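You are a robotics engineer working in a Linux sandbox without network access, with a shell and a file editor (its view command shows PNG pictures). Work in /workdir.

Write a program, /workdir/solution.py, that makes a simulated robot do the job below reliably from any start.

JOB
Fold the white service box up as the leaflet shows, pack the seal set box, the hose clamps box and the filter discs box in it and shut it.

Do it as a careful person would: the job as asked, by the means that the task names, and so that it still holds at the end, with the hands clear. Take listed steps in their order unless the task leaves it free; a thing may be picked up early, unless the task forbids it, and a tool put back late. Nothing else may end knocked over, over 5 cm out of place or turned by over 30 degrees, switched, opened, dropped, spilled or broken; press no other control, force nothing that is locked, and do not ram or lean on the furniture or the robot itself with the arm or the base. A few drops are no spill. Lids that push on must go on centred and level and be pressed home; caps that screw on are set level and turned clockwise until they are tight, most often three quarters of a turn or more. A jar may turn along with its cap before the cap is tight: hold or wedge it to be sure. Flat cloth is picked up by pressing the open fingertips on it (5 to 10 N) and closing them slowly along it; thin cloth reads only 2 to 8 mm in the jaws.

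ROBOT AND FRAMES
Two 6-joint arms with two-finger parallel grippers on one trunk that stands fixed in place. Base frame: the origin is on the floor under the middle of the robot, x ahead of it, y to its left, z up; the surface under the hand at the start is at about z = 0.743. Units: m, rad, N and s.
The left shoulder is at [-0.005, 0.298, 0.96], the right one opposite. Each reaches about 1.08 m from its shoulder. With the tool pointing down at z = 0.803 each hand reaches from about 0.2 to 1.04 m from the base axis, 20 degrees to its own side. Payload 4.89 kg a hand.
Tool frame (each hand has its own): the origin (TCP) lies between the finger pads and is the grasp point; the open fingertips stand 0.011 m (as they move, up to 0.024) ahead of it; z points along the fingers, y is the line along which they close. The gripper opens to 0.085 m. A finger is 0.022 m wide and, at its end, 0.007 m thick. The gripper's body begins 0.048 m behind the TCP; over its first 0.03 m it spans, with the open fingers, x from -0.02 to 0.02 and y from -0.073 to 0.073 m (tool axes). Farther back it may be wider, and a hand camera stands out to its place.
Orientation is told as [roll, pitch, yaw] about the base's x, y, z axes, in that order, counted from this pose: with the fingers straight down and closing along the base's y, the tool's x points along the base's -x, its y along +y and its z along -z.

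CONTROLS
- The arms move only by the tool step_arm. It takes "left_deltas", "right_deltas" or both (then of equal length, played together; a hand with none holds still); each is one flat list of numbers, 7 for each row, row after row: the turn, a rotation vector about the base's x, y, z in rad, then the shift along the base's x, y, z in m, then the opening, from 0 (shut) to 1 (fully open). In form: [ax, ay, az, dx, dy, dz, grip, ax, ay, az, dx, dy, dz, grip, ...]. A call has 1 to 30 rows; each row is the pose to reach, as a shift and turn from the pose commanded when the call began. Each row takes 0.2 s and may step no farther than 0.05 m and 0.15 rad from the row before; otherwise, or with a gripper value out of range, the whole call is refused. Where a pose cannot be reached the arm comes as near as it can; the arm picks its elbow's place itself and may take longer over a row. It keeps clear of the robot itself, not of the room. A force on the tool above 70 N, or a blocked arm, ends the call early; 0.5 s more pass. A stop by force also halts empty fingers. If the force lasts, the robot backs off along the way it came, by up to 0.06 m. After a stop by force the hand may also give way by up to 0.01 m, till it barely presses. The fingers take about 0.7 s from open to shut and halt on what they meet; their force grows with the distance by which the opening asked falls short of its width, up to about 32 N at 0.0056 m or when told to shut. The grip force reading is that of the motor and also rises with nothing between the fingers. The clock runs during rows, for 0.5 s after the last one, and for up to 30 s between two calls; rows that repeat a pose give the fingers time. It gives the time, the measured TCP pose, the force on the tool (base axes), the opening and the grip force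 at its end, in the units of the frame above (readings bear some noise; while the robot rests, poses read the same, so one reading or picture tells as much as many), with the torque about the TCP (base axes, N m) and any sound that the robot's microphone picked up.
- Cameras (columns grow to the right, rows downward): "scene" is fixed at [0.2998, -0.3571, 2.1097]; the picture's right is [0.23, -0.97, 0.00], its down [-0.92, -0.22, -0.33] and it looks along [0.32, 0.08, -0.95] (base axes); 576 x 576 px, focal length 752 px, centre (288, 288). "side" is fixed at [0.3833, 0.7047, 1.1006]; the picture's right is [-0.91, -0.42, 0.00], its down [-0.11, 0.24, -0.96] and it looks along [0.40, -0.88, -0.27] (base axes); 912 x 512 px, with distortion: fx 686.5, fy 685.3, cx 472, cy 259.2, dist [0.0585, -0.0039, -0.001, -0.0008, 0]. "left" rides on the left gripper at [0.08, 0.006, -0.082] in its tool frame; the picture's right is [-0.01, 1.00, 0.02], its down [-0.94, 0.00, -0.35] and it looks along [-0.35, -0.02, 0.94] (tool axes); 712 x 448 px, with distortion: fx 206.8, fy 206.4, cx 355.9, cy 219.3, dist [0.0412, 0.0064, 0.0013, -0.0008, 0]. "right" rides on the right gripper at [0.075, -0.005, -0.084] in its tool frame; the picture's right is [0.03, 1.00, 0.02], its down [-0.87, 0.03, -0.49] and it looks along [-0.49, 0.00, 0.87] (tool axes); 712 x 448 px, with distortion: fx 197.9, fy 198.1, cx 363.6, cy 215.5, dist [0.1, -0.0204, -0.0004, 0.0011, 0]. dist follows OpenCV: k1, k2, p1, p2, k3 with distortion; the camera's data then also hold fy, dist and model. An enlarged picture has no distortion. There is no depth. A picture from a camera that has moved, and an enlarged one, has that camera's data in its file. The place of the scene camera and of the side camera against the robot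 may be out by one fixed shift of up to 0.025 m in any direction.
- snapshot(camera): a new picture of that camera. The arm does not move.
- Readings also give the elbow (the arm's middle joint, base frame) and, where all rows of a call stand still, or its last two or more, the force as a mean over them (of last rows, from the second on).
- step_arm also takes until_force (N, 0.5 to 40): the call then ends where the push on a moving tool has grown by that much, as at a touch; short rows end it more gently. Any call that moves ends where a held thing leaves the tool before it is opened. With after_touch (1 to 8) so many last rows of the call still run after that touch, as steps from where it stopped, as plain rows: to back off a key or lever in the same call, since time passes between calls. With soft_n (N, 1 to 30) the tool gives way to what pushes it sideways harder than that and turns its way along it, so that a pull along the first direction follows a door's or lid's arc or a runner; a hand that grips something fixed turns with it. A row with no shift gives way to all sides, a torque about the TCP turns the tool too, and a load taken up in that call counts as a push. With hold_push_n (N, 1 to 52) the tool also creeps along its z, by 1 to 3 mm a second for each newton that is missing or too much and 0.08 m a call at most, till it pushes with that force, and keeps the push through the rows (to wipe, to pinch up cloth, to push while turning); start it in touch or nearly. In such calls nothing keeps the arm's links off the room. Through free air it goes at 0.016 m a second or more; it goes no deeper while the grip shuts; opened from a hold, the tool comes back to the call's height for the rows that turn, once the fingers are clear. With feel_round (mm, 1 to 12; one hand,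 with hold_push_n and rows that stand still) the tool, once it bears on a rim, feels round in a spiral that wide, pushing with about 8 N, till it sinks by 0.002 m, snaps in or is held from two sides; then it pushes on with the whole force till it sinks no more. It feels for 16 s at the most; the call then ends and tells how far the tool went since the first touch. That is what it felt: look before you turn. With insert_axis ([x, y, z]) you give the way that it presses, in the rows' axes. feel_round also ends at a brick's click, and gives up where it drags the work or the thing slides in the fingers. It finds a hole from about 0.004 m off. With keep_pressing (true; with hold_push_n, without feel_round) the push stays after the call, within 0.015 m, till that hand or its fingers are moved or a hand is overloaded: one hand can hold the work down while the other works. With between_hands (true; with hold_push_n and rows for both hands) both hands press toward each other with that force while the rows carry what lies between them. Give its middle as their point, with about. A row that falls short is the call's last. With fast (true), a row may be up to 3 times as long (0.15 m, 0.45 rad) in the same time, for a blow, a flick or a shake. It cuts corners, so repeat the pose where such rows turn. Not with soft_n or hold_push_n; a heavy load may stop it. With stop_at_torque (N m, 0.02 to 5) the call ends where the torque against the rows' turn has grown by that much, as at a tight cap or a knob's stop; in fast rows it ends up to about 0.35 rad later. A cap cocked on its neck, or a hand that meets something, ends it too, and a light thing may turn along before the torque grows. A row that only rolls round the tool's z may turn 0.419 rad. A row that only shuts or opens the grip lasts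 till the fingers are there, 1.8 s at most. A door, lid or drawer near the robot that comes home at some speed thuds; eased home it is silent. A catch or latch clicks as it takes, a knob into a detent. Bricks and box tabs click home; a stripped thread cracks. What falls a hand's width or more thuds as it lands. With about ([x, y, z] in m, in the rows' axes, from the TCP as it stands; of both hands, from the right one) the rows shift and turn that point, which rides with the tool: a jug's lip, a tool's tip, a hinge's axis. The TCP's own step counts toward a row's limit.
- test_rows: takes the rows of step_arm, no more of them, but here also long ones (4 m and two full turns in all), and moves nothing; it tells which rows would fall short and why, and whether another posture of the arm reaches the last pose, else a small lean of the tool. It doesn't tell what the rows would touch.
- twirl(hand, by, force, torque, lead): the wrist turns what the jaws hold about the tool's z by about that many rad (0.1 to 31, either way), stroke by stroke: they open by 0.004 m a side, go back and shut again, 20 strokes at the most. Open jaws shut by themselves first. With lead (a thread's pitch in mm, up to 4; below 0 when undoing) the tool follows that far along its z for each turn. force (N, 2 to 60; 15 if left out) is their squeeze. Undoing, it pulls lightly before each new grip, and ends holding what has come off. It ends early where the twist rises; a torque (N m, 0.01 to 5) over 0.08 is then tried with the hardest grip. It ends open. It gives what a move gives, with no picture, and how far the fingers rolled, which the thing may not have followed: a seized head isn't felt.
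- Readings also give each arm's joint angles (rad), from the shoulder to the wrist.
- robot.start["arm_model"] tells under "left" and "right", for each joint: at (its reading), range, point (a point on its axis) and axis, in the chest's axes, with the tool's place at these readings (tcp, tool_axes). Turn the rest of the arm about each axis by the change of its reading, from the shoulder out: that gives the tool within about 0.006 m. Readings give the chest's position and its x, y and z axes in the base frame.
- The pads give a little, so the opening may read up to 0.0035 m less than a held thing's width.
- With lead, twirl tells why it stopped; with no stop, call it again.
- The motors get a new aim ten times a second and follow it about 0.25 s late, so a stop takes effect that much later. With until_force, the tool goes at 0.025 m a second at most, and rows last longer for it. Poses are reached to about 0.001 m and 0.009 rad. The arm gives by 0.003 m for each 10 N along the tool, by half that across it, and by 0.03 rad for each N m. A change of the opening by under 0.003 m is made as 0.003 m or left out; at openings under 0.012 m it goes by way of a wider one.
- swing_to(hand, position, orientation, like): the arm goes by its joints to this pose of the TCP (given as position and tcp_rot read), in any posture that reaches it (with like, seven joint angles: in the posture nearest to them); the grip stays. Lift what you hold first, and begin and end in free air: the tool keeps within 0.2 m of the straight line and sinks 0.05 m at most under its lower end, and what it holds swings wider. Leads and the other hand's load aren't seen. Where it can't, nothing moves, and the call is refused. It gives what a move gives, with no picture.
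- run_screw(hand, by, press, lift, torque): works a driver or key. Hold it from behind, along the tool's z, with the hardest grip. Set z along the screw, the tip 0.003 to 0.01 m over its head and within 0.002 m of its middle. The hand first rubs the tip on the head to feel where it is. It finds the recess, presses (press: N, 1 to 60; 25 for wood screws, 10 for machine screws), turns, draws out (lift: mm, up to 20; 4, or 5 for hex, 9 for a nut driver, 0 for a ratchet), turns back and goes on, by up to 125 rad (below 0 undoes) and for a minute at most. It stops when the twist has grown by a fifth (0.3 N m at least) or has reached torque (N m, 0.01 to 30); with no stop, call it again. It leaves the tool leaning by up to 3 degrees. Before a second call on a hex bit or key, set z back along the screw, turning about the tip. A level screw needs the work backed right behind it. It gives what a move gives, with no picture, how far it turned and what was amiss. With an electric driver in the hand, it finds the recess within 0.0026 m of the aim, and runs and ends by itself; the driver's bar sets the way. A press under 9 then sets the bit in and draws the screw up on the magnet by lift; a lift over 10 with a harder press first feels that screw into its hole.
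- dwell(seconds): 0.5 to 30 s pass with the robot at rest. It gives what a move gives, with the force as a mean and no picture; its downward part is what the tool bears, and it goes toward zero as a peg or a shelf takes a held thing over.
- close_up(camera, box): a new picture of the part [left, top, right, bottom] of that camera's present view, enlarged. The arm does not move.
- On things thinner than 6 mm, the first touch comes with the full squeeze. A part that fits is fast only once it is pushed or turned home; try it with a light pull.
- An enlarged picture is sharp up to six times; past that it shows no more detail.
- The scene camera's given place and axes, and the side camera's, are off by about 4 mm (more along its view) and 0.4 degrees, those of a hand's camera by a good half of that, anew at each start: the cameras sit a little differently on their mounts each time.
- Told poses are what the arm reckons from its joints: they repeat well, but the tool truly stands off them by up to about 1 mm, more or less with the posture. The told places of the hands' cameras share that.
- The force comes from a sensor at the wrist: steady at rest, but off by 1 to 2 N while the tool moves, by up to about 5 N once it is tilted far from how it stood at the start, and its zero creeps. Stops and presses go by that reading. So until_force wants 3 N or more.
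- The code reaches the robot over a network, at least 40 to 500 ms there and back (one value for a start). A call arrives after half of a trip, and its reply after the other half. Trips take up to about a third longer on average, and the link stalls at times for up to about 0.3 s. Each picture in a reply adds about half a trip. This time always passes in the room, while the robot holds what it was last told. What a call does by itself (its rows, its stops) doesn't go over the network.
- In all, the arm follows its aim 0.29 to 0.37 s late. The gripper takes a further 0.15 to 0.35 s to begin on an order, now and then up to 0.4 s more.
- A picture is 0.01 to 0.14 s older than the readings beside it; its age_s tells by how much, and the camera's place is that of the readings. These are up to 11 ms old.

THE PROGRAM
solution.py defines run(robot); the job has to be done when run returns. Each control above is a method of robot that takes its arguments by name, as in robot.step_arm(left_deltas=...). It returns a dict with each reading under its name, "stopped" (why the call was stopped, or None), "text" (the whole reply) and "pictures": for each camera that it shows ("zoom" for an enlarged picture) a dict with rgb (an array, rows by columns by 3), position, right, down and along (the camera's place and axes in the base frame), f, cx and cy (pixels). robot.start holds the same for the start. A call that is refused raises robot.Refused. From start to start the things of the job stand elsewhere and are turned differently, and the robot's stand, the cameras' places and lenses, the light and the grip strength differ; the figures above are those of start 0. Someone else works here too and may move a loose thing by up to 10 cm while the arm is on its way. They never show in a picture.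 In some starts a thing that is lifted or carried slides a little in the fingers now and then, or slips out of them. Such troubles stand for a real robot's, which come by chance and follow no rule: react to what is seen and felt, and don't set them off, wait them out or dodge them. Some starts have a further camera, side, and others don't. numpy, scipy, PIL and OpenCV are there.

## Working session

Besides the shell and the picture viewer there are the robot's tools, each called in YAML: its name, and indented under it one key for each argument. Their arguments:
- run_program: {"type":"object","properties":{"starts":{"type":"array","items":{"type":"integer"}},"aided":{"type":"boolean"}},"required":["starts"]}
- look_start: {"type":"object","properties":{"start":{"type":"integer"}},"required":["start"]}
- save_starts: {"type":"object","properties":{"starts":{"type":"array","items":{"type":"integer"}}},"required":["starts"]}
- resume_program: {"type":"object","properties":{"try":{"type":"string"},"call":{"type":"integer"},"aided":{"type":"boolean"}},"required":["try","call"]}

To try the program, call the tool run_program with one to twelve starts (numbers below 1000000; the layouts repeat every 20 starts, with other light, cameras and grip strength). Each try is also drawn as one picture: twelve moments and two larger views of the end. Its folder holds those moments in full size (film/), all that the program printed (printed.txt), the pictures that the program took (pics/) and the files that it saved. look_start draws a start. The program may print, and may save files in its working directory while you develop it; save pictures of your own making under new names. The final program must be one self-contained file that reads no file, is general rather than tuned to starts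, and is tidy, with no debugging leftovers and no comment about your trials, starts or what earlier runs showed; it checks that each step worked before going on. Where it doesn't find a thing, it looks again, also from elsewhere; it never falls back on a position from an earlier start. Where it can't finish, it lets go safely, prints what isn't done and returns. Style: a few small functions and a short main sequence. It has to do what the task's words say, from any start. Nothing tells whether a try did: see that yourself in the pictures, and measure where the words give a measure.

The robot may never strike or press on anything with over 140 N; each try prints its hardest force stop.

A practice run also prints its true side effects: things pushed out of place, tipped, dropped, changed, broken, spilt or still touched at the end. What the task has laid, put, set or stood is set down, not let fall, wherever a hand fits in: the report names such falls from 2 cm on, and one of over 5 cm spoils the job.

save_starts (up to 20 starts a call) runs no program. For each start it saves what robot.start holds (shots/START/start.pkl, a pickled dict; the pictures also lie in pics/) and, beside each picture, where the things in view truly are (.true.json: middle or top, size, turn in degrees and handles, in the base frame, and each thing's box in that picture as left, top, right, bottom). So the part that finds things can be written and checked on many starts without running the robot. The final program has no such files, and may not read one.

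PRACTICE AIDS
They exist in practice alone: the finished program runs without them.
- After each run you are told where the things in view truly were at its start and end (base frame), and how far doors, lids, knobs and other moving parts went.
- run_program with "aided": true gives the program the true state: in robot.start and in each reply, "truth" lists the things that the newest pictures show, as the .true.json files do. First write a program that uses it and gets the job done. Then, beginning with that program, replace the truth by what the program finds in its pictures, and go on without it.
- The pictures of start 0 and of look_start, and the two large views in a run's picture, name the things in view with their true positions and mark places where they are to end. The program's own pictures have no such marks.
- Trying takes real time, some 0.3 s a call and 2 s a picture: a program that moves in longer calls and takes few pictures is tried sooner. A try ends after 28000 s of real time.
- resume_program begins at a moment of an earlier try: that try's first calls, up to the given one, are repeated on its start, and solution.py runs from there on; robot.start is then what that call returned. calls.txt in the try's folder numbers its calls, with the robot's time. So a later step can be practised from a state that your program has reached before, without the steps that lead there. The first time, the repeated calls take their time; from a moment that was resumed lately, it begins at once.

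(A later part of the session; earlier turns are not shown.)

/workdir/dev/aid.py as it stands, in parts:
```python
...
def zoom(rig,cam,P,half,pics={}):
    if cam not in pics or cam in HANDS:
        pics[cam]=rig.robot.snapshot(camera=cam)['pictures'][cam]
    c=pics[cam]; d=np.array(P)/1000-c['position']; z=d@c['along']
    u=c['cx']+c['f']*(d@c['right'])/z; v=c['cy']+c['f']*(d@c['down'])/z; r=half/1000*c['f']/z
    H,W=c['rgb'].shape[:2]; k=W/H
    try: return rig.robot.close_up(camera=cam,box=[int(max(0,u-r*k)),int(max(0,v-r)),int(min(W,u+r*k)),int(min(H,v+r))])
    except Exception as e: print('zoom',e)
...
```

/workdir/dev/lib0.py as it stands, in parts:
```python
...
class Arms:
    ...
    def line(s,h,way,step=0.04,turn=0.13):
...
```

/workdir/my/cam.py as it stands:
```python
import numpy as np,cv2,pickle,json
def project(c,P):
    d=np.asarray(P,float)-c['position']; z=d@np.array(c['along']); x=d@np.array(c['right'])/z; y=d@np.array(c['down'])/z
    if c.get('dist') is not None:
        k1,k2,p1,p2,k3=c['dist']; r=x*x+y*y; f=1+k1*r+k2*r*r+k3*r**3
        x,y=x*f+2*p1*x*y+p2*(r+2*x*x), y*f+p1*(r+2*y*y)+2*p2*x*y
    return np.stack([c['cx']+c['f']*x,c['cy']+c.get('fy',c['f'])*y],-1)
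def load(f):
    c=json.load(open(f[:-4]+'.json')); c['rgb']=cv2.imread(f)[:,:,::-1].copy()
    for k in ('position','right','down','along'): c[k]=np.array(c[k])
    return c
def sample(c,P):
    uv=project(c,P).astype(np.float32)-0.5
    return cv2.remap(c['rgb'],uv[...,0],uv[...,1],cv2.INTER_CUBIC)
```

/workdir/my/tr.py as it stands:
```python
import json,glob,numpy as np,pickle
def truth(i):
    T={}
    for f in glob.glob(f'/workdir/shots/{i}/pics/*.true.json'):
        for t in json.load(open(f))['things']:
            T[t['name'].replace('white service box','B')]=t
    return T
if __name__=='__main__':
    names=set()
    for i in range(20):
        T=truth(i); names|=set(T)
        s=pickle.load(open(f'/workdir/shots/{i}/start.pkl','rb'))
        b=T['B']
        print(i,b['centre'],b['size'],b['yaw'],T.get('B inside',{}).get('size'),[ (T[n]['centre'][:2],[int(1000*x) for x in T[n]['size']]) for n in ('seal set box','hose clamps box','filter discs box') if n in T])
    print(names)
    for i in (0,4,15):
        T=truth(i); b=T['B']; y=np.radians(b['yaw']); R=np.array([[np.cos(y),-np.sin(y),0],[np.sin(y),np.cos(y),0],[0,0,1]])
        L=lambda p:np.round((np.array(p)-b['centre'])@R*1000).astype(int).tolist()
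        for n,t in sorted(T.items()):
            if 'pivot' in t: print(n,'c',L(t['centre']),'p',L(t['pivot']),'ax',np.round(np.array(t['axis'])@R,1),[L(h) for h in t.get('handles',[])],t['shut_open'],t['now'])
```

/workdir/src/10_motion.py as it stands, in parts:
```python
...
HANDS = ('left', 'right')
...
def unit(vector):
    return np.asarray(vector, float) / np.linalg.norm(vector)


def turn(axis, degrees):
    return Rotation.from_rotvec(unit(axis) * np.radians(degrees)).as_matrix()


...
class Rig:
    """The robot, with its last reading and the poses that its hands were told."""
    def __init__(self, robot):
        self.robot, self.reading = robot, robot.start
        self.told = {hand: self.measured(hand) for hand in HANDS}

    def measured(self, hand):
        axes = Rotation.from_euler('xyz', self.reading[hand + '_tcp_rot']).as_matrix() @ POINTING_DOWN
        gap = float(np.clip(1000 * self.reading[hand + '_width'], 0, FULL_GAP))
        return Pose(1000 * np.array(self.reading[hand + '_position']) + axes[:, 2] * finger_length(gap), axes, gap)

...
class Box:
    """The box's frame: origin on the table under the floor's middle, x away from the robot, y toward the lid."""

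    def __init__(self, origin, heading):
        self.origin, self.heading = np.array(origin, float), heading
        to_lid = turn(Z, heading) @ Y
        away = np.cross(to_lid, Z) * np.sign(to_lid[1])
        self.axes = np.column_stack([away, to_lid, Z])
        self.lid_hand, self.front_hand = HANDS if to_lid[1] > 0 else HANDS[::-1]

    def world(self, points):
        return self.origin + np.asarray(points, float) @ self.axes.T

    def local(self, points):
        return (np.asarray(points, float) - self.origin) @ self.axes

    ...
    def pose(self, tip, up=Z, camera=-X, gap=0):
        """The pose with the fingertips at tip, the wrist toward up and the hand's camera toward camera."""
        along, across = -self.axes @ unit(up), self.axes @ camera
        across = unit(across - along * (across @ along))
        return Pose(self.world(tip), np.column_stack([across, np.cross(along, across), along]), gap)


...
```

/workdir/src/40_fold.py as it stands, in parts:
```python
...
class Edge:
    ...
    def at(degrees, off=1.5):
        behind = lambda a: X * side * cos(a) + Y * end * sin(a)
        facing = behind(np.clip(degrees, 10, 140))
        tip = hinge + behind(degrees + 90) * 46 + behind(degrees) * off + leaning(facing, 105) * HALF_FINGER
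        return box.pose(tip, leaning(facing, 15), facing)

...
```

View /workdir/my/a.png

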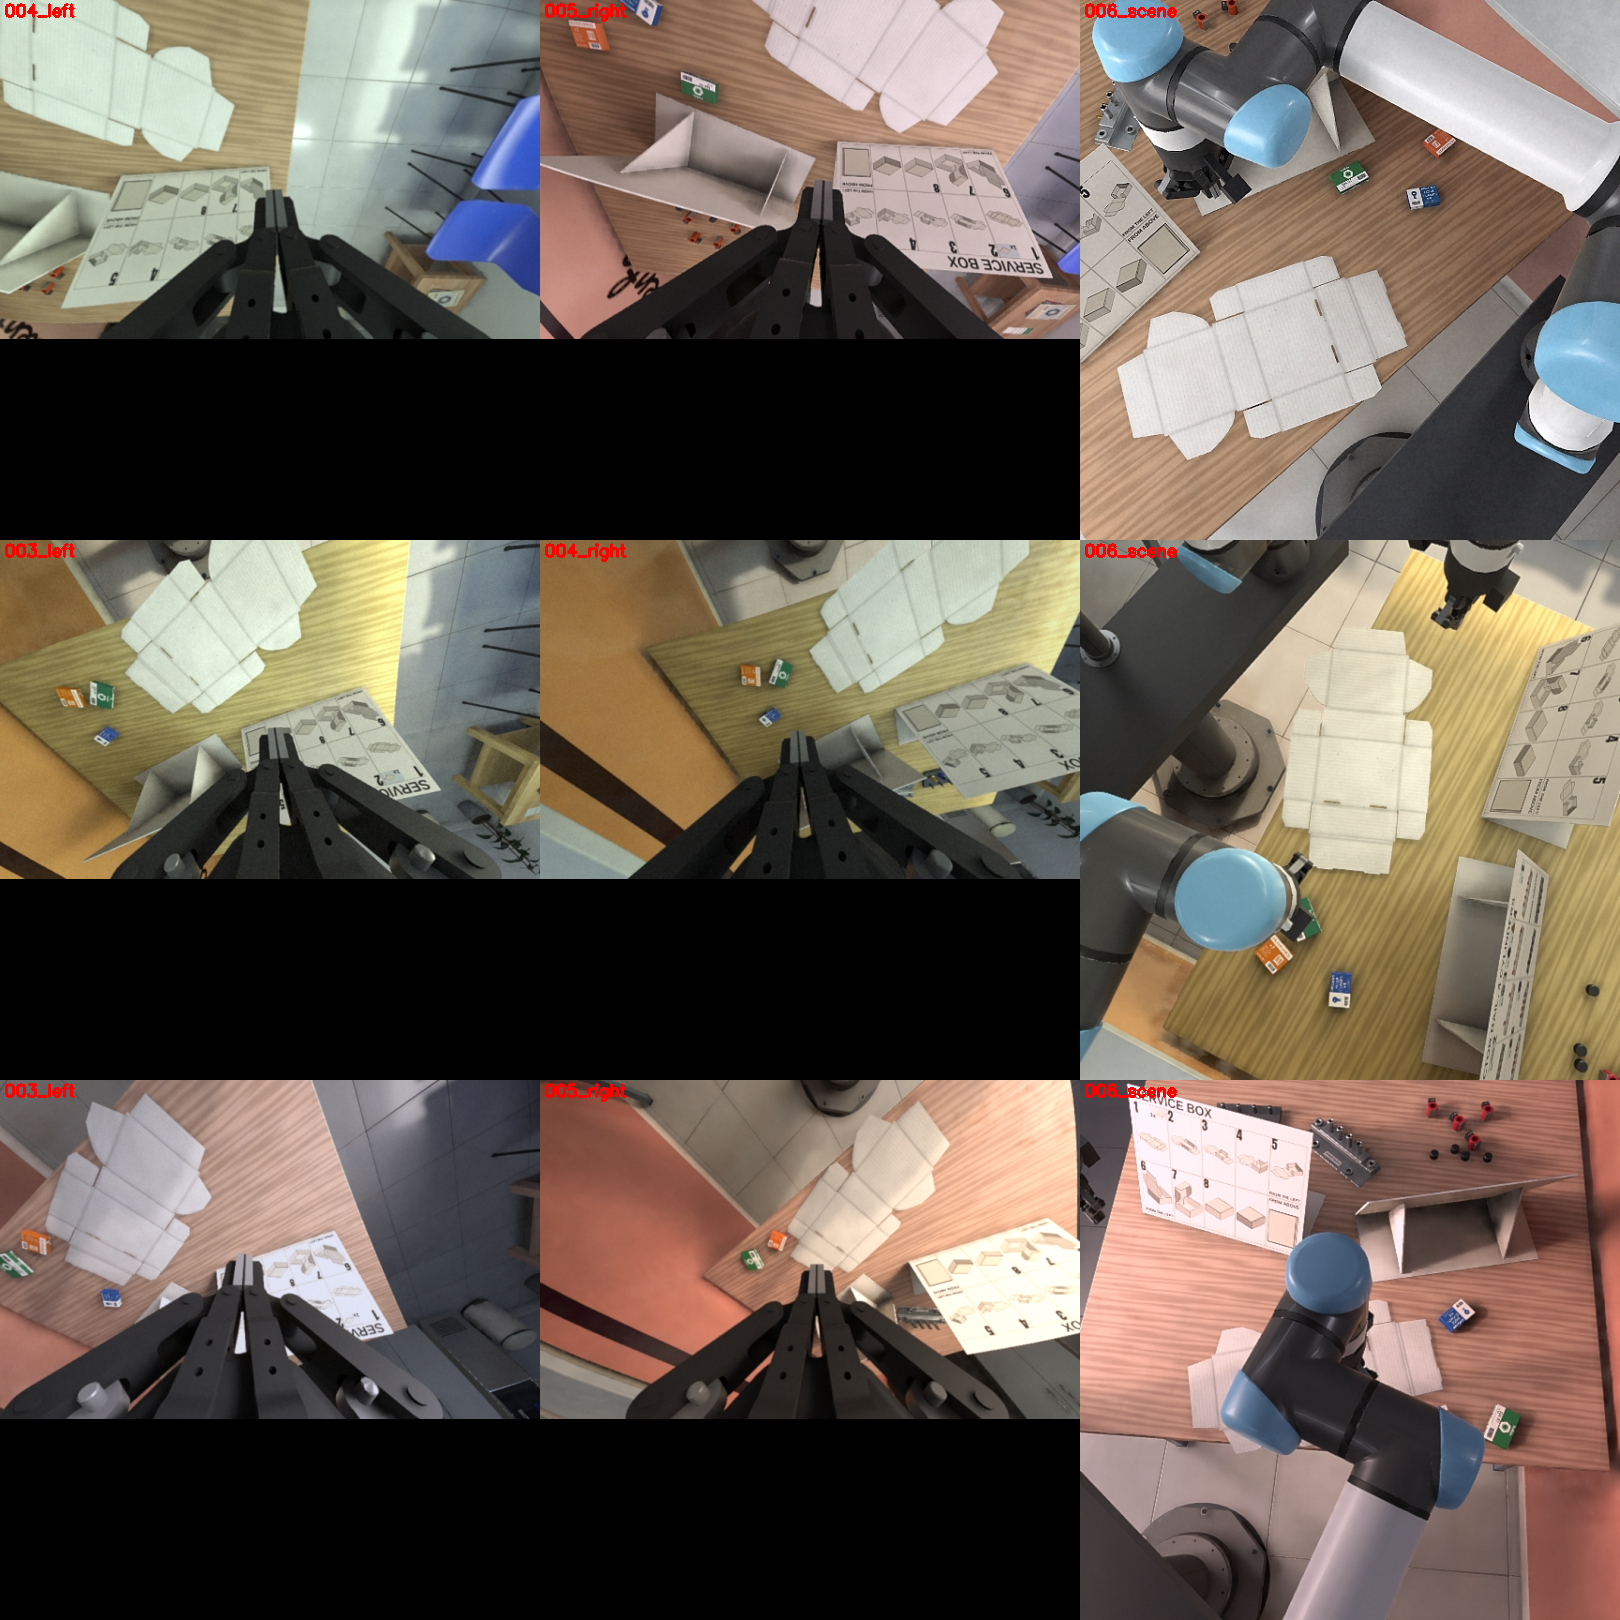

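```bash
cd /workdir && cat > src/20_sight.py <<'E'


def both_halves(*corners):
    return [*corners, *[(-x, y) for x, y in corners[::-1]]]


def cutting_plan():
    """Each panel's parent and its corners on the flat blank; its crease runs from the last corner to the first."""
    panels = {
        'floor': (None, both_halves((91.5, -76.5), (91.5, 76.5))),
        'front': ('floor', both_halves((92.5, -76.5), (92.5, -141.7))),
        'top': ('front', both_halves((88.5, -141.7), (88.5, -148.5))),
        'inner': ('top', both_halves((88.5, -148.5), (85.5, -210.5), (68, -210.5), (66, -213.5), (34, -213.5), (32, -210.5))),
        'back': ('floor', both_halves((91.5, 76.5), (91.5, 141.5))),
        'lid': ('back', both_halves((87.5, 141.5), (87.5, 284))),
        'flap': ('lid', both_halves((82, 284), (70.5, 341)))}
    wing = [(87.5, 148.5), (98, 151), (110, 158.5), (122, 173), (133, 190), (143, 210), (143, 256.5), (87.5, 278)]
    ear = [(94, 73.5), (94, 133), (144, 133), (154, 113), (154, 73.5)]
    for side in (1, -1):
        panels['side', side] = 'floor', np.multiply([(91.5, -73.5), (156, -73.5), (156, 73.5), (91.5, 73.5)], (side, 1))
        panels['wing', side] = 'lid', np.multiply(wing, (side, 1))
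        for end in (1, -1):
            panels['ear', side, end] = ('side', side), np.multiply(ear, (side, end))
    return {name: Panel(parent, corners, name not in ('floor', 'lid')) for name, (parent, corners) in panels.items()}


class Panel:
    """A panel of the blank, with points along its cut edges."""

    def __init__(self, parent, corners, cut):
        corners = np.column_stack([corners, np.full(len(corners), 1.5)])
        self.parent, self.hinge = parent, corners[0]
        sense = np.sign(np.cross(corners[-1] - corners[0], corners.mean(0) - corners[0])[2])
        self.axis = unit(corners[-1] - corners[0]) * sense
        self.edge, self.outward = np.zeros((2, 0, 3))
        for a, b in zip(corners, corners[1:] if cut else []):
            count = int(np.linalg.norm(b - a) / 5)
            self.edge = np.vstack([self.edge, np.linspace(a, b, count + 2)[1:-1]])
            self.outward = np.vstack([self.outward, np.tile(np.cross(Z, unit(b - a)) * sense, (count, 1))])
        self.area = cv2.dilate(cv2.fillPoly(np.zeros((800, 800), np.uint8), [np.int32(corners[:, :2] + 400.5)], 1), np.ones((5, 5)))

    def covers(self, points):
        columns, rows = np.clip(points[:, :2] + 400.5, 0, 799).astype(int).T
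        return self.area[rows, columns] > 0


PANELS = cutting_plan()


def folded(folds):
    """For each panel, the turn and the shift that take it from the flat blank to its place."""
    places = {None: (np.eye(3), np.zeros(3))}
    for name, panel in PANELS.items():
        axes, shift = places[panel.parent]
        own = turn(panel.axis, folds.get(name, 0))
        places[name] = axes @ own, shift + axes @ (panel.hinge - own @ panel.hinge)
    return places


def hand_spheres(pose, with_camera):
    """Spheres that wrap a hand: their middles and radii."""
    half = pose.gap / 2
    parts = [(0, 0, 115, 46), (0, 0, 170, 55), (0, 0, 250, 75)] + [(80, 0, 120, 35)] * with_camera
    for side in (1, -1):
        parts += [(0, side * (half + 4), 8, 17), (0, side * (half + 5), 30, 18),
                  (0, side * (0.8 * half + 20), 58, 26), (0, side * (0.3 * half + 40), 90, 32)]
    parts = np.array(parts)
    return pose.tip + (parts[:, :3] * [1, 1, -1]) @ pose.axes.T, parts[:, 3]


class View:
    """A picture with its camera, and the hands that stand in its way."""

    def __init__(self, rig, camera, picture):
        self.camera, self.picture = camera, picture
        self.logs = np.log(cv2.GaussianBlur(picture['rgb'].astype(np.float32), (0, 0), 0.7) + 12)
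        self.position = 1000 * np.array(picture['position'], float)
        self.axes = np.column_stack([picture[name] for name in ('right', 'down', 'along')])
        self.correct(rig.trim.get(camera, np.zeros(6)))
        spheres = [hand_spheres(rig.measured(hand), hand != camera) for hand in HANDS]
        self.middles, self.radii = (np.concatenate(part) for part in zip(*spheres))

    def correct(self, trim):
        """Shifts and turns the camera, in its own axes."""
        self.position = self.position + self.axes @ trim[:3]
        self.axes = self.axes @ Rotation.from_rotvec(trim[3:]).as_matrix()

    def pixels(self, points):
        picture, seen = self.picture, (points - self.position) @ self.axes
        x, y = np.moveaxis(seen[..., :2] / np.maximum(seen[..., 2:], 1), -1, 0)
        k1, k2, p1, p2, k3 = picture.get('dist', np.zeros(5))
        r = np.minimum(x * x + y * y, 4)
        bend = 1 + r * (k1 + r * (k2 + r * k3))
        x, y = x * bend + 2 * p1 * x * y + p2 * (r + 2 * x * x), y * bend + 2 * p2 * x * y + p1 * (r + 2 * y * y)
        return (np.where(r < 4, picture['cx'] + picture['f'] * x - 0.5, -9),
                picture['cy'] + picture.get('fy', picture['f']) * y - 0.5)

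    def colours(self, points):
        """The logarithms of red, green and blue at these places; not a number where they are out of sight."""
        columns, rows = self.pixels(points)
        colours = np.stack([ndimage.map_coordinates(self.logs[..., k], [rows, columns], order=1, cval=np.nan)
                            for k in range(3)], -1)
        rays, middles = points - self.position, self.middles - self.position
        lengths = np.linalg.norm(rays, axis=-1, keepdims=True)
        along = rays / lengths @ middles.T
        hidden = (along > 0) & (along < lengths + self.radii) & ((middles ** 2).sum(1) - along ** 2 < self.radii ** 2)
        colours[hidden.any(-1)] = np.nan
        return colours

    def paleness(self, points):
        return self.colours(points) @ [-0.4, 0, 1]


def edges_in_sight(view, box, folds, names=PANELS):
    """Points on these panels' cut edges that no panel hides, and the directions across them in the picture."""
    places, eye = folded(folds), box.local(view.position)
    points, across = [], []
    for name in names:
        panel, (axes, shift) = PANELS[name], places[name]
        own_eye = (eye - shift) @ axes
        edge = panel.edge + Z * 1.5 * np.sign(own_eye[2] - 1.5)
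        normals = np.cross(np.cross(Z, panel.outward), own_eye - edge) * np.sign(own_eye[2] - 1.5)
        points.append(edge @ axes.T + shift)
        across.append(normals / np.linalg.norm(normals, axis=1, keepdims=True) @ axes.T)
    points, across = np.vstack(points), np.vstack(across)
    clear = np.ones(len(points), bool)
    for name, panel in PANELS.items():
        axes, shift = places[name]
        starts, end = (points - shift) @ axes, (eye - shift) @ axes
        share = (1.5 - starts[:, 2]) / (end[2] - starts[:, 2] + 1e-9)
        clear &= ~((share > 0.002) & (share < 1) & panel.covers(starts + (end - starts) * share[:, None]))
    return box.world(points[clear]), across[clear] @ box.axes.T


def edge_strength(view, points, across, offsets):
    """How much the paleness falls across the edge points, at these offsets from them."""
    pixel = np.linalg.norm(points - view.position, axis=1)[:, None, None] / view.picture['f']
    places, half = points[:, None] + across[:, None] * offsets[:, None], across[:, None] * np.maximum(pixel * 1.2, 0.8)
    return view.paleness(places - half) - view.paleness(places + half)


def edge_equations(view, box, reach):
    """For each edge point found in the picture: how the box's and the camera's moving shift it, and its offset."""
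    points, across = edges_in_sight(view, box, box.folds)
    offsets = np.linspace(-reach, reach, 41)
    strength = edge_strength(view, points, across, offsets)
    seen = np.isfinite(strength).all(1)
    points, across, strength = points[seen], across[seen], strength[seen]
    best = np.argmax(strength * (1 - 0.3 * (offsets / reach) ** 2), axis=1)
    found = (strength.max(1) > 0.04) & (best > 0) & (best < 40)
    by_box = np.column_stack([across, np.cross(points - box.origin, across)[:, 2]])
    by_camera = -np.hstack([across @ view.axes, np.cross(points - view.position, across) @ view.axes])
    rows = np.hstack([by_box, *[by_camera * (view.camera == hand) for hand in HANDS]])
    return rows[found], offsets[best][found], len(points)


def align(rig, box, views, reaches=(10, 6, 3, 3), height=0.0, cameras=0.0):
    """Fits the box's place to the edges in the views; tells the share of the edge points in sight that agree."""
    freedom = np.array([30, 30, height, 0.2, *np.tile(np.repeat([0.3, 0.0005], 3), 2) * cameras])
    moved = np.zeros(16)
    for reach in reaches:
        rows, offsets, counts = zip(*[edge_equations(view, box, reach) for view in views])
        rows, offsets, change = np.vstack(rows) * freedom, np.concatenate(offsets), np.zeros(16)
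        for _ in range(8):
            weighted = rows.T / (1 + ((offsets - rows @ change) * 4 / reach) ** 2) ** 2
            change = np.linalg.solve(weighted @ rows + np.eye(16), weighted @ offsets - moved)
        moved, step = moved + change, change * freedom
        box.place(box.origin + step[:3], box.heading + np.degrees(step[3]))
        for hand, trim in zip(HANDS, step[4:].reshape(2, 6)):
            rig.trim[hand] = rig.trim[hand] + trim
            for view in views:
                view.correct(trim * (view.camera == hand))
    return np.sum(np.abs(offsets - rows @ change) < 1.5) / max(sum(counts), 40)


def level_grid(frame, xs, ys, z=0):
    return frame.world(np.stack(np.broadcast_arrays(xs[:, None], ys[None, :], z), -1))


def likeliest_blank(view, level, cell=6):
    """The place at which the flat blank's outline matches the picture best."""
    xs, ys = np.arange(-100, 1320, cell), np.arange(-760, 760, cell)
    pale = view.paleness(level_grid(Box([0, 0, level], 0), xs, ys, 3))
    slopes = np.nan_to_num(np.stack(np.gradient(ndimage.gaussian_filter(pale, 0.7, radius=1)), -1))
    slopes = np.float32(slopes / (np.linalg.norm(slopes, axis=-1, keepdims=True) + 0.04))
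    outline = [np.vstack([getattr(panel, part) for panel in PANELS.values()]) for part in ('edge', 'outward')]
    half, best = 354 // cell, (-np.inf,)
    for heading in range(-180, 180, 2):
        points, outward = (part @ turn(Z, heading).T for part in outline)
        pattern = np.zeros((2 * half + 1, 2 * half + 1, 2), np.float32)
        np.add.at(pattern, tuple(np.rint(points[:, :2] / cell + half).astype(int).T), -outward[:, :2])
        _, score, _, (column, row) = cv2.minMaxLoc(cv2.matchTemplate(slopes, pattern, cv2.TM_CCORR))
        best = max(best, (score, xs[row + half], ys[column + half], heading))
    return Box([*best[1:3], level], best[3]), best[0] / len(outline[0])
E
python3 - <<'E'
s=open('/workdir/src/10_motion.py').read()
s=s.replace('''    def __init__(self, origin, heading):
        self.origin, self.heading = np.array(origin, float), heading
''','''    def __init__(self, origin, heading):
        self.folds = {}
        self.place(origin, heading)

    def place(self, origin, heading):
        self.origin, self.heading = np.array(origin, float), heading
''')
s=s.replace('''        self.robot, self.reading = robot, robot.start
''','''        self.robot, self.reading = robot, robot.start
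        self.trim = {hand: np.zeros(6) for hand in HANDS}
''')
open('/workdir/src/10_motion.py','w').write(s)
E
cat > my/off.py <<'E'
import sys,pickle,glob,json,time,types; sys.path.insert(0,'/workdir/my')
for f in sorted(glob.glob('/workdir/src/[0-9]*.py')): exec(compile(open(f).read(),f,'exec'))
from tr import truth
import cam
np.set_printoptions(precision=1,suppress=True,linewidth=170)
def start(i):
    s=pickle.load(open(f'/workdir/shots/{i}/start.pkl','rb')); rig=Rig(types.SimpleNamespace(start=s))
    return rig,{c:View(rig,c,p) for c,p in s['pictures'].items()}
def tbox(i):
    b=truth(i)['B']; return Box(np.array(b['centre'])*1000-[0,0,1.5],b['yaw'])
def draw(view,box,k=2):
    im=cv2.resize(view.picture['rgb'][:,:,::-1],None,fx=k,fy=k,interpolation=cv2.INTER_CUBIC)
    p,a=edges_in_sight(view,box,box.folds); ok=np.isfinite(view.paleness(p)); u,v=view.pixels(p)
    for x,y,o in zip(u,v,ok): cv2.circle(im,(int((x+.5)*k),int((y+.5)*k)),1,(0,0,255) if o else (255,200,0),-1)
    return im
def tile(ims,cols,w,out='/workdir/my/a.png'):
    ims=[cv2.resize(m,(w,int(m.shape[0]*w/m.shape[1])),interpolation=cv2.INTER_AREA) for m in ims]; h=max(m.shape[0] for m in ims)
    ims=[np.pad(m,((0,h-m.shape[0]),(0,0),(0,0))) for m in ims]; ims+=[ims[0]*0]*(-len(ims)%cols)
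    cv2.imwrite(out,np.vstack([np.hstack(ims[r:r+cols]) for r in range(0,len(ims),cols)]))
E
cat > my/t1.py <<'E'
from off import *
for i in range(20):
    rig,V=start(i); T=tbox(i); out=[]
    for c in ('scene','left','right'):
        t=time.time(); b,s=likeliest_blank(V[c],743)
        out.append('%s %.2f %s %4.0f'%(c[0],s,(b.origin-T.origin)[:2].round(),(b.heading-T.heading+180)%360-180))
    print(i,' | '.join(out),'%.1fs'%(time.time()-t))
E
cd my && python3 t1.py
```

```text
0 s 0.36 [7. 3.]    0 | l 0.36 [1. 3.]    0 | r 0.14 [ 175. -255.]  130 0.5s
1 s 0.36 [ 6. -8.]   -1 | l 0.34 [0. 4.]   -1 | r 0.26 [ 0. -2.]   -1 0.5s
2 s 0.38 [-4.  4.]    1 | l 0.31 [-4.  4.]    1 | r 0.25 [ -4. -14.]    1 0.5s
3 s 0.31 [-8.  2.]    0 | l 0.24 [-8.  2.]    0 | r 0.24 [-2.  2.]    0 0.5s
4 s 0.36 [0. 6.]    1 | l 0.31 [0. 6.]   -1 | r 0.27 [6. 0.]   -1 0.5s
5 s 0.31 [-15.   0.]    1 | l 0.38 [3. 6.]   -1 | r 0.39 [-3.  6.]   -1 0.5s
6 s 0.27 [  2. -21.]    1 | l 0.27 [-4.  3.]    1 | r 0.18 [-346.  -33.]  171 0.5s
7 s 0.40 [-4. -7.]    0 | l 0.39 [2. 5.]    0 | r 0.31 [ 2. -1.]    0 0.5s
8 s 0.32 [  9. -11.]    1 | l 0.43 [3. 7.]    1 | r 0.16 [ 3. 13.]   -1 0.5s
9 s 0.23 [ 308. -265.]   64 | l 0.26 [ 2. -1.]    0 | r 0.18 [ 230. -325.]   46 0.5s
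10 s 0.35 [  1. -10.]    0 | l 0.45 [1. 2.]    0 | r 0.17 [1. 2.]    0 0.5s
11 s 0.32 [-11.   7.]    0 | l 0.37 [1. 1.]    0 | r 0.26 [1. 1.]    0 0.5s
12 s 0.30 [ 4. 10.]    0 | l 0.39 [-2.  4.]    0 | r 0.28 [ 4. -2.]    2 0.5s
13 s 0.35 [-10.  15.]    2 | l 0.31 [-4. -3.]    0 | r 0.28 [-10. -21.]    0 0.5s
14 s 0.31 [-5. -4.]    1 | l 0.31 [-5.  2.]    1 | r 0.18 [ 295. -280.]  125 0.5s
15 s 0.37 [2. 8.]    0 | l 0.38 [2. 8.]    0 | r 0.32 [ -4. -10.]    0 0.5s
16 s 0.32 [-5. 19.]    1 | l 0.44 [1. 1.]    1 | r 0.17 [-203. -323.]   97 0.5s
17 s 0.32 [-19.  -6.]    0 | l 0.36 [-1.  0.]    0 | r 0.19 [-13.  -6.]    0 0.5s
18 s 0.35 [  8. -13.]   -1 | l 0.33 [ 2. -1.]    1 | r 0.27 [-4.  5.]   -1 0.5s
19 s 0.39 [ -2. -13.]    1 | l 0.40 [ 4. -1.]    1 | r 0.19 [-14.  -7.]  -93 0.5s
```

```bash
cd /workdir/my && cat >> off.py <<'E'
PIV={'B':(0,0),'B left side':(-91.5,0),'B right side':(91.5,0),'B front wall':(0,-76.5),'B back wall':(0,76.5),'B lid':(0,141.5),'B lid flap':(0,284),'B left lid wing':(-87.5,212.7),'B right lid wing':(87.5,212.7),'B wall top':(0,-141.7)}
def tbox(i):
    T=truth(i); ks=[k for k in PIV if k in T]
    a=np.array([PIV[k] for k in ks],float); b=np.array([T[k].get('pivot',T[k]['centre']) for k in ks])*1000
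    za=(a-a.mean(0))@[1,1j]; zb=(b-b.mean(0))[:,:2]@[1,1j]; h=np.degrees(np.angle(np.sum(zb*za.conj())))
    o=b.mean(0)-turn(Z,h)@[*a.mean(0),1.5]; o[2]=(o[2]+np.mean(T['B']['foot_top_z'])*1000-1.5)/2
    return Box(o,h)
E
cat > t1.py <<'E'
from off import *
ims=[]
for i in range(20):
    rig,V=start(i); T=tbox(i); out=[]
    for c in ('scene','left','right'):
        rig,V=start(i); b,s=likeliest_blank(V[c],743); t=time.time()
        q=align(rig,b,[V['left'],V['right']],(24,16,10,6,3,3),15,1)
        out.append('%s %.2f %s %5.2f'%(c[0],q,(b.origin-T.origin),(b.heading-T.heading+180)%360-180))
        if c=='left' and i in (3,9): ims+=[draw(V[h],b) for h in HANDS]
    print(i,' | '.join(out),'%.1fs'%(time.time()-t))
tile(ims,2,800)
E
python3 t1.py
```

```text
0 s 0.55 [-0.2  1.5 -0.9]  0.08 | l 0.55 [-0.2  1.5 -0.9]  0.08 | r 0.27 [ 178.  -266.8   -2.3] 129.31 0.1s
1 s 0.64 [ 1.5 -0.3  1. ] -0.12 | l 0.64 [ 1.5 -0.3  1.1] -0.12 | r 0.64 [ 1.5 -0.3  1. ] -0.12 0.1s
2 s 0.63 [-0.9  3.8  0.3]  0.01 | l 0.63 [-0.9  3.8  0.3]  0.01 | r 0.63 [-0.9  3.8  0.3]  0.01 0.1s
3 s 0.55 [-2.2  2.9  4.1] -0.08 | l 0.55 [-2.2  2.9  4.1] -0.08 | r 0.55 [-2.2  2.9  4.1] -0.08 0.1s
4 s 0.53 [ 2.9  4.4 -5. ] -0.17 | l 0.52 [ 2.9  4.3 -5.1] -0.17 | r 0.52 [ 3.   4.2 -5.2] -0.17 0.2s
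5 s 0.65 [-1.7  1.7  2.8] -0.11 | l 0.65 [-1.7  1.7  2.8] -0.11 | r 0.65 [-1.7  1.7  2.8] -0.11 0.1s
6 s 0.68 [-1.3  1.2  0. ]  0.04 | l 0.68 [-1.3  1.2  0. ]  0.04 | r 0.27 [-346.6  -37.1   13.1] 171.67 0.1s
7 s 0.73 [0.7 1.8 0.9] -0.05 | l 0.73 [0.7 1.8 0.9] -0.05 | r 0.74 [0.7 1.8 0.9] -0.05 0.2s
8 s 0.68 [ 2.6  2.1 -2.5]  0.12 | l 0.68 [ 2.6  2.1 -2.5]  0.12 | r 0.68 [ 2.6  2.1 -2.5]  0.12 0.2s
9 s 0.29 [ 300.8 -265.9   18.5] 62.01 | l 0.57 [ 2.3  2.7 -2.5]  0.19 | r 0.33 [ 241.  -314.2    3.1] 47.70 0.2s
10 s 0.58 [-0.  -0.   3.7]  0.00 | l 0.58 [-0.  -0.   3.8]  0.00 | r 0.58 [-0.  -0.   3.8]  0.00 0.2s
11 s 0.65 [-2.   0.1  3.6]  0.03 | l 0.65 [-2.   0.1  3.6]  0.03 | r 0.65 [-2.   0.1  3.6]  0.03 0.2s
12 s 0.60 [-1.4  3.4 -0. ]  0.18 | l 0.60 [-1.4  3.4 -0. ]  0.18 | r 0.60 [-1.4  3.3 -0. ]  0.19 0.1s
13 s 0.69 [-0.4  1.6  1.4]  0.12 | l 0.69 [-0.4  1.6  1.4]  0.12 | r 0.69 [-0.4  1.6  1.4]  0.12 0.1s
14 s 0.61 [2.7 4.6 2.4] -0.03 | l 0.61 [2.7 4.6 2.4] -0.03 | r 0.26 [ 293.8 -281.8    7.2] 127.87 0.2s
15 s 0.64 [0.4 2.8 1.1]  0.10 | l 0.64 [0.4 2.8 1.1]  0.10 | r 0.64 [0.4 2.8 1.1]  0.10 0.2s
16 s 0.61 [-2.5 -1.4  2.8] -0.01 | l 0.61 [-2.5 -1.4  2.8] -0.00 | r 0.25 [-195.3 -318.7  -24.2] 97.55 0.1s
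17 s 0.62 [-1.7 -2.   1.1] -0.19 | l 0.62 [-1.7 -2.   1.1] -0.19 | r 0.62 [-1.7 -2.   1.1] -0.20 0.1s
18 s 0.62 [ 0.2  0.4 -0.2]  0.03 | l 0.62 [ 0.2  0.4 -0.2]  0.03 | r 0.62 [ 0.2  0.4 -0.2]  0.03 0.1s
19 s 0.74 [-1.  -0.8 -0.9] -0.02 | l 0.73 [-1.  -0.8 -0.9] -0.02 | r 0.26 [-18.7 -13.2  -1.9] -90.28 0.1s
```

View /workdir/my/a.png

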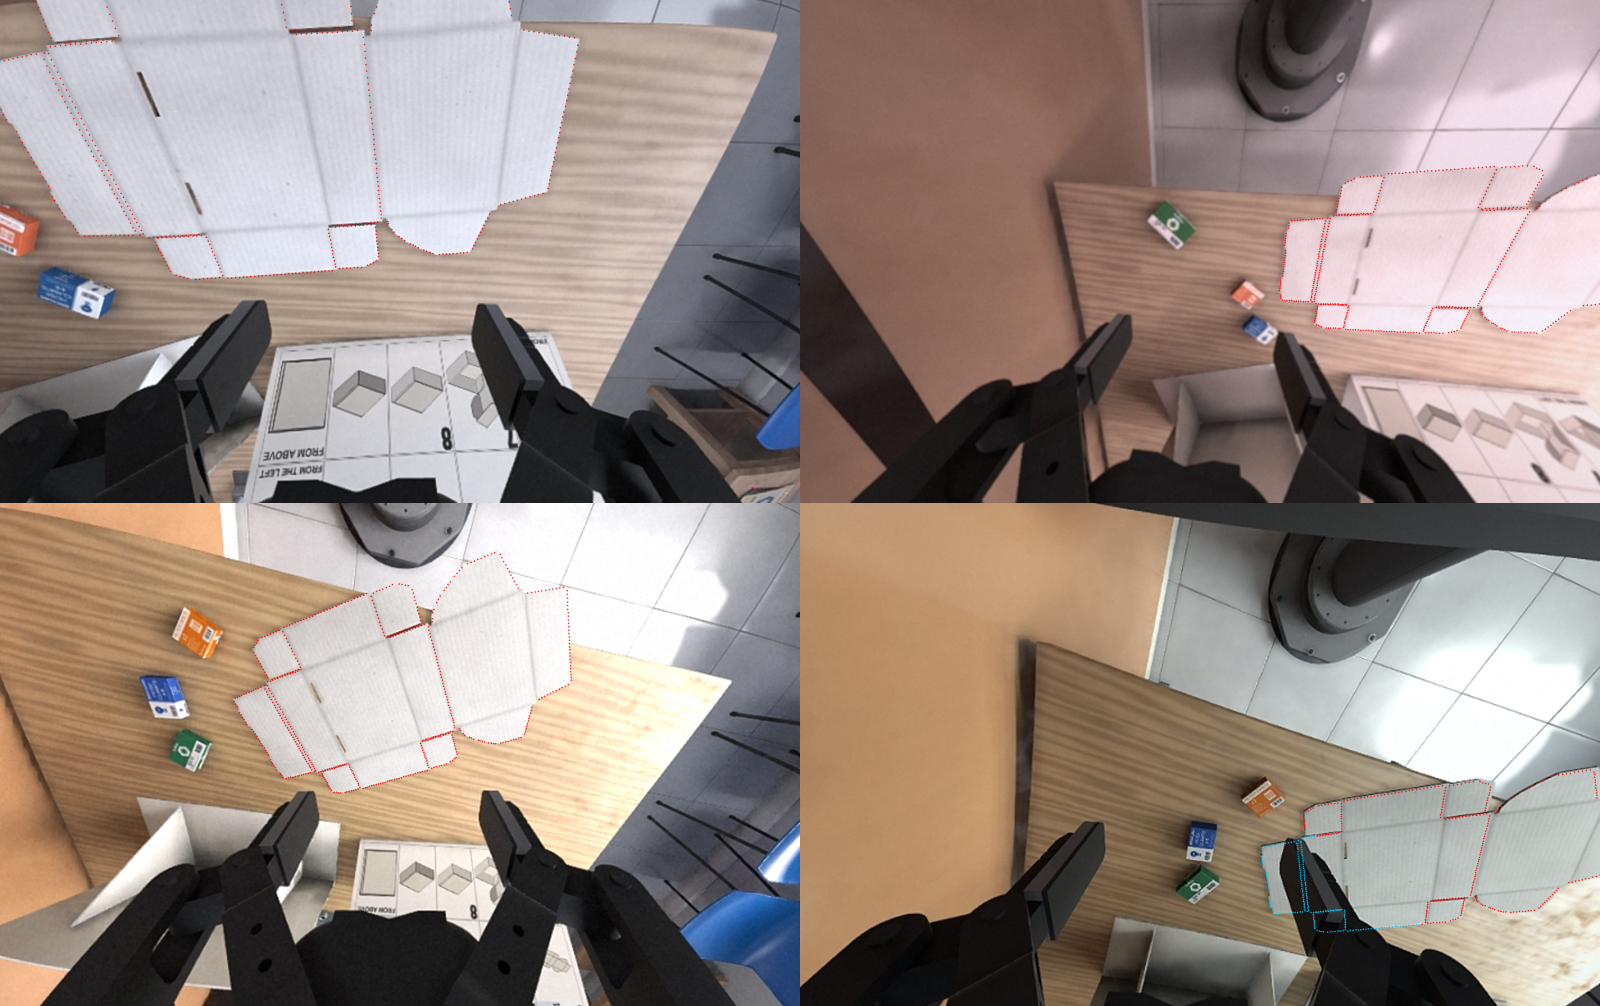

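```bash
cd /workdir && python3 - <<'E'
s=open('src/20_sight.py').read()
s=s.replace('''    return {name: Panel(parent, corners, name not in ('floor', 'lid')) for name, (parent, corners) in panels.items()}
''','''    panels = {name: Panel(*panel) for name, panel in panels.items()}
    for child in panels.values():
        if child.parent:
            parent = panels[child.parent]
            cut = ~child.covers(parent.edge)
            parent.edge, parent.outward = parent.edge[cut], parent.outward[cut]
    return panels
''')
s=s.replace("def __init__(self, parent, corners, cut):","def __init__(self, parent, corners):").replace("corners[1:] if cut else []","corners[1:]")
open('src/20_sight.py','w').write(s)
E
cat > src/25_table.py <<'E'


def woodenness(view, box, points):
    """1 where these places have the hue of the table around the flat blank, 0 where they have the card's."""
    hue = lambda places: view.colours(places) @ [[1, 0], [-1, 1], [0, -1]]
    rim = np.vstack([panel.edge + panel.outward * 25 for panel in PANELS.values()])
    card = np.nanmedian(hue(box.world(rim * [0.4, 0.8, 2])), axis=0)
    around = hue(box.world(rim)) - card
    wood = np.nanmedian(around[around.sum(1) > np.nanpercentile(around.sum(1), 60)], axis=0)
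    return (hue(points) - card) @ wood / (wood @ wood)
E
cat > my/t2.py <<'E'
from off import *
import warnings; warnings.simplefilter('ignore')
ims=[]; R={}
def soft(d,k): return d/(np.abs(d)+k)
for i in range(20):
    rig,V=start(i); b=tbox(i); views=[V['left'],V['right']]
    q=align(rig,b,views,(10,6,3,3),0,1)
    b2=Box(b.origin,b.heading); align(rig,b2,[V['scene']],(30,20,10,6)); V['scene'].position-=b2.origin-b.origin; views.append(V['scene'])
    xs,ys=np.arange(-700,700,4.),np.arange(-1000,1000,4.)
    G=level_grid(Box(b.origin,0),xs,ys); loc=b.local(G.reshape(-1,3)); on=np.any([p.covers(loc) for p in PANELS.values()],0).reshape(G.shape[:2]); on=ndimage.binary_dilation(on,iterations=3)
    S=[]
    for v in views:
        w=np.clip(woodenness(v,b,G),-0.5,1.5); w[on]=np.nan
        g=np.stack(np.gradient(ndimage.gaussian_filter(w,1,radius=2)),-1); S.append(g/(np.linalg.norm(g,axis=-1,keepdims=True)+0.05))
    S=np.nan_to_num(np.nanmean(S,0)); best=(-1,)
    for h in np.arange(-50,50,.5):
        f=Box([0,0,0],h); ds=np.arange(-340,0,3.); P=level_grid(f,ds,np.arange(-600,600,8.))
        sc=(S[np.rint(P[...,0]/4+175).astype(int).clip(0,349),np.rint(P[...,1]/4+250).astype(int)]@f.axes[:2,0]).mean(1)
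        best=max(best,(sc.max(),h,ds[sc.argmax()]))
    _,h,d=best; f=Box([0,0,0],h); ls=np.arange(150,950,3.); P=level_grid(f,d+np.arange(10,350,8.),ls)
    sc=-(S[np.rint(P[...,0]/4+175).astype(int).clip(0,349),np.rint(P[...,1]/4+250).astype(int).clip(0,499)]@f.axes[:2,1]).mean(0); l=ls[sc.argmax()]
    T=Box(b.origin+f.world([d,l,0]),h); R[i]=(T.origin,h)
    P=level_grid(T,np.arange(600,-60,-3.),np.arange(60,-1400,-3.))
    im=np.nanmean([np.exp(v.colours(P))-12 for v in views[2:]],0); alt=np.nanmean([np.exp(v.colours(P))-12 for v in views[1:2]],0); im[:,380:]=np.nan; im=np.where(np.isnan(im),alt,im)
    im=np.ascontiguousarray(np.nan_to_num(im).clip(0,255).astype(np.uint8)[:,:,::-1])
    for yy in (0,1200): cv2.line(im,(20+yy//3,205),(20+yy//3,220),(0,255,255))
    for xx in (0,300,400): cv2.line(im,(0,200-xx//3),(15,200-xx//3),(0,255,255)); im[200-xx//3,::8]=(0,0,255)
    cv2.putText(im,str(i),(440,18),0,0.6,(0,255,255),2); ims.append(im)
    tr=truth(i)
    print(i,'q%.2f'%q,'near %.2f left %.2f'%(best[0],sc.max()),'h',h,'corner',T.origin[:2].round(),'box',T.local(b.origin)[:2].round(),round(b.heading-h),[T.local(np.array(tr[n]['centre'])*1000)[:2].round().astype(int).tolist() for n in tr if n.endswith(' box')])
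pickle.dump(R,open('tables.pkl','wb'))
tile(ims,3,487)
E
cd my && python3 t2.py
```

```text
0 q0.77 near 0.52 left 0.67 h -13.0 corner [667. 485.] box [ 154. -615.] -19 [[335, -990], [268, -902], [149, -940]]
1 q0.86 near 0.49 left 0.73 h -4.5 corner [319. 427.] box [ 175. -507.] -21 [[376, -830], [235, -920], [311, -1041]]
2 q0.83 near 0.77 left 0.79 h -5.5 corner [532. 519.] box [ 259. -615.] 3 [[198, -938], [364, -890], [98, -848]]
3 q0.58 near 0.32 left 0.48 h 1.0 corner [517. 632.] box [ 118. -528.] 5 [[72, -970], [302, -768], [212, -808]]
4 q0.60 near 0.26 left 0.40 h 12.5 corner [280. 651.] box [ 127. -549.] 20 [[158, -877], [291, -967], [138, -966]]
5 q0.79 near 0.65 left 0.31 h 2.0 corner [412. 654.] box [ 196. -561.] -23 [[126, -993], [199, -915], [70, -829]]
6 q0.83 near 0.41 left 0.57 h -4.5 corner [529. 538.] box [ 175. -567.] 12 [[292, -844], [275, -976], [189, -878]]
7 q0.87 near 0.30 left 0.20 h 36.0 corner [179. 346.] box [ 190. -618.] 16 [[88, -974], [339, -872], [88, -838]]
8 q0.87 near 0.37 left 0.41 h 12.0 corner [288. 645.] box [ 142. -552.] -17 [[301, -982], [72, -921], [309, -810]]
9 q0.63 near 0.41 left 0.70 h -13.0 corner [559. 534.] box [ 172. -582.] 31 [[324, -892], [226, -917], [110, -850]]
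10 q0.73 near 0.55 left 0.22 h 0.5 corner [469. 516.] box [ 139. -630.] -23 [[314, -825], [380, -945], [187, -1016]]
11 q0.73 near 0.55 left 0.34 h 12.5 corner [339. 643.] box [ 229. -585.] -21 [[174, -932], [287, -854], [364, -786]]
12 q0.80 near 0.65 left 0.57 h -6.0 corner [489. 602.] box [ 244. -657.] -9 [[60, -941], [264, -966], [151, -973]]
13 q0.88 near 0.57 left 0.21 h 8.0 corner [447. 655.] box [ 220. -564.] -10 [[99, -919], [320, -978], [197, -900]]
14 q0.79 near 0.50 left 0.65 h -15.0 corner [522. 464.] box [ 166. -561.] -34 [[207, -998], [289, -833], [109, -851]]
15 q0.84 near 0.64 left 0.47 h 0.0 corner [339. 576.] box [ 238. -477.] 158 [[143, -906], [185, -1022], [313, -990]]
16 q0.84 near 0.27 left 0.10 h 12.5 corner [311. 546.] box [ 127. -537.] -7 [[369, -744], [210, -795], [96, -819]]
17 q0.85 near 0.20 left 0.62 h 7.5 corner [421. 596.] box [ 154. -627.] 24 [[344, -896], [58, -853], [264, -966]]
18 q0.78 near 0.34 left 0.79 h -10.5 corner [602. 506.] box [ 172. -576.] 31 [[133, -1015], [62, -806], [200, -862]]
19 q0.90 near 0.59 left 0.75 h -4.5 corner [613. 573.] box [ 178. -558.] -7 [[185, -871], [80, -965], [338, -825]]
```

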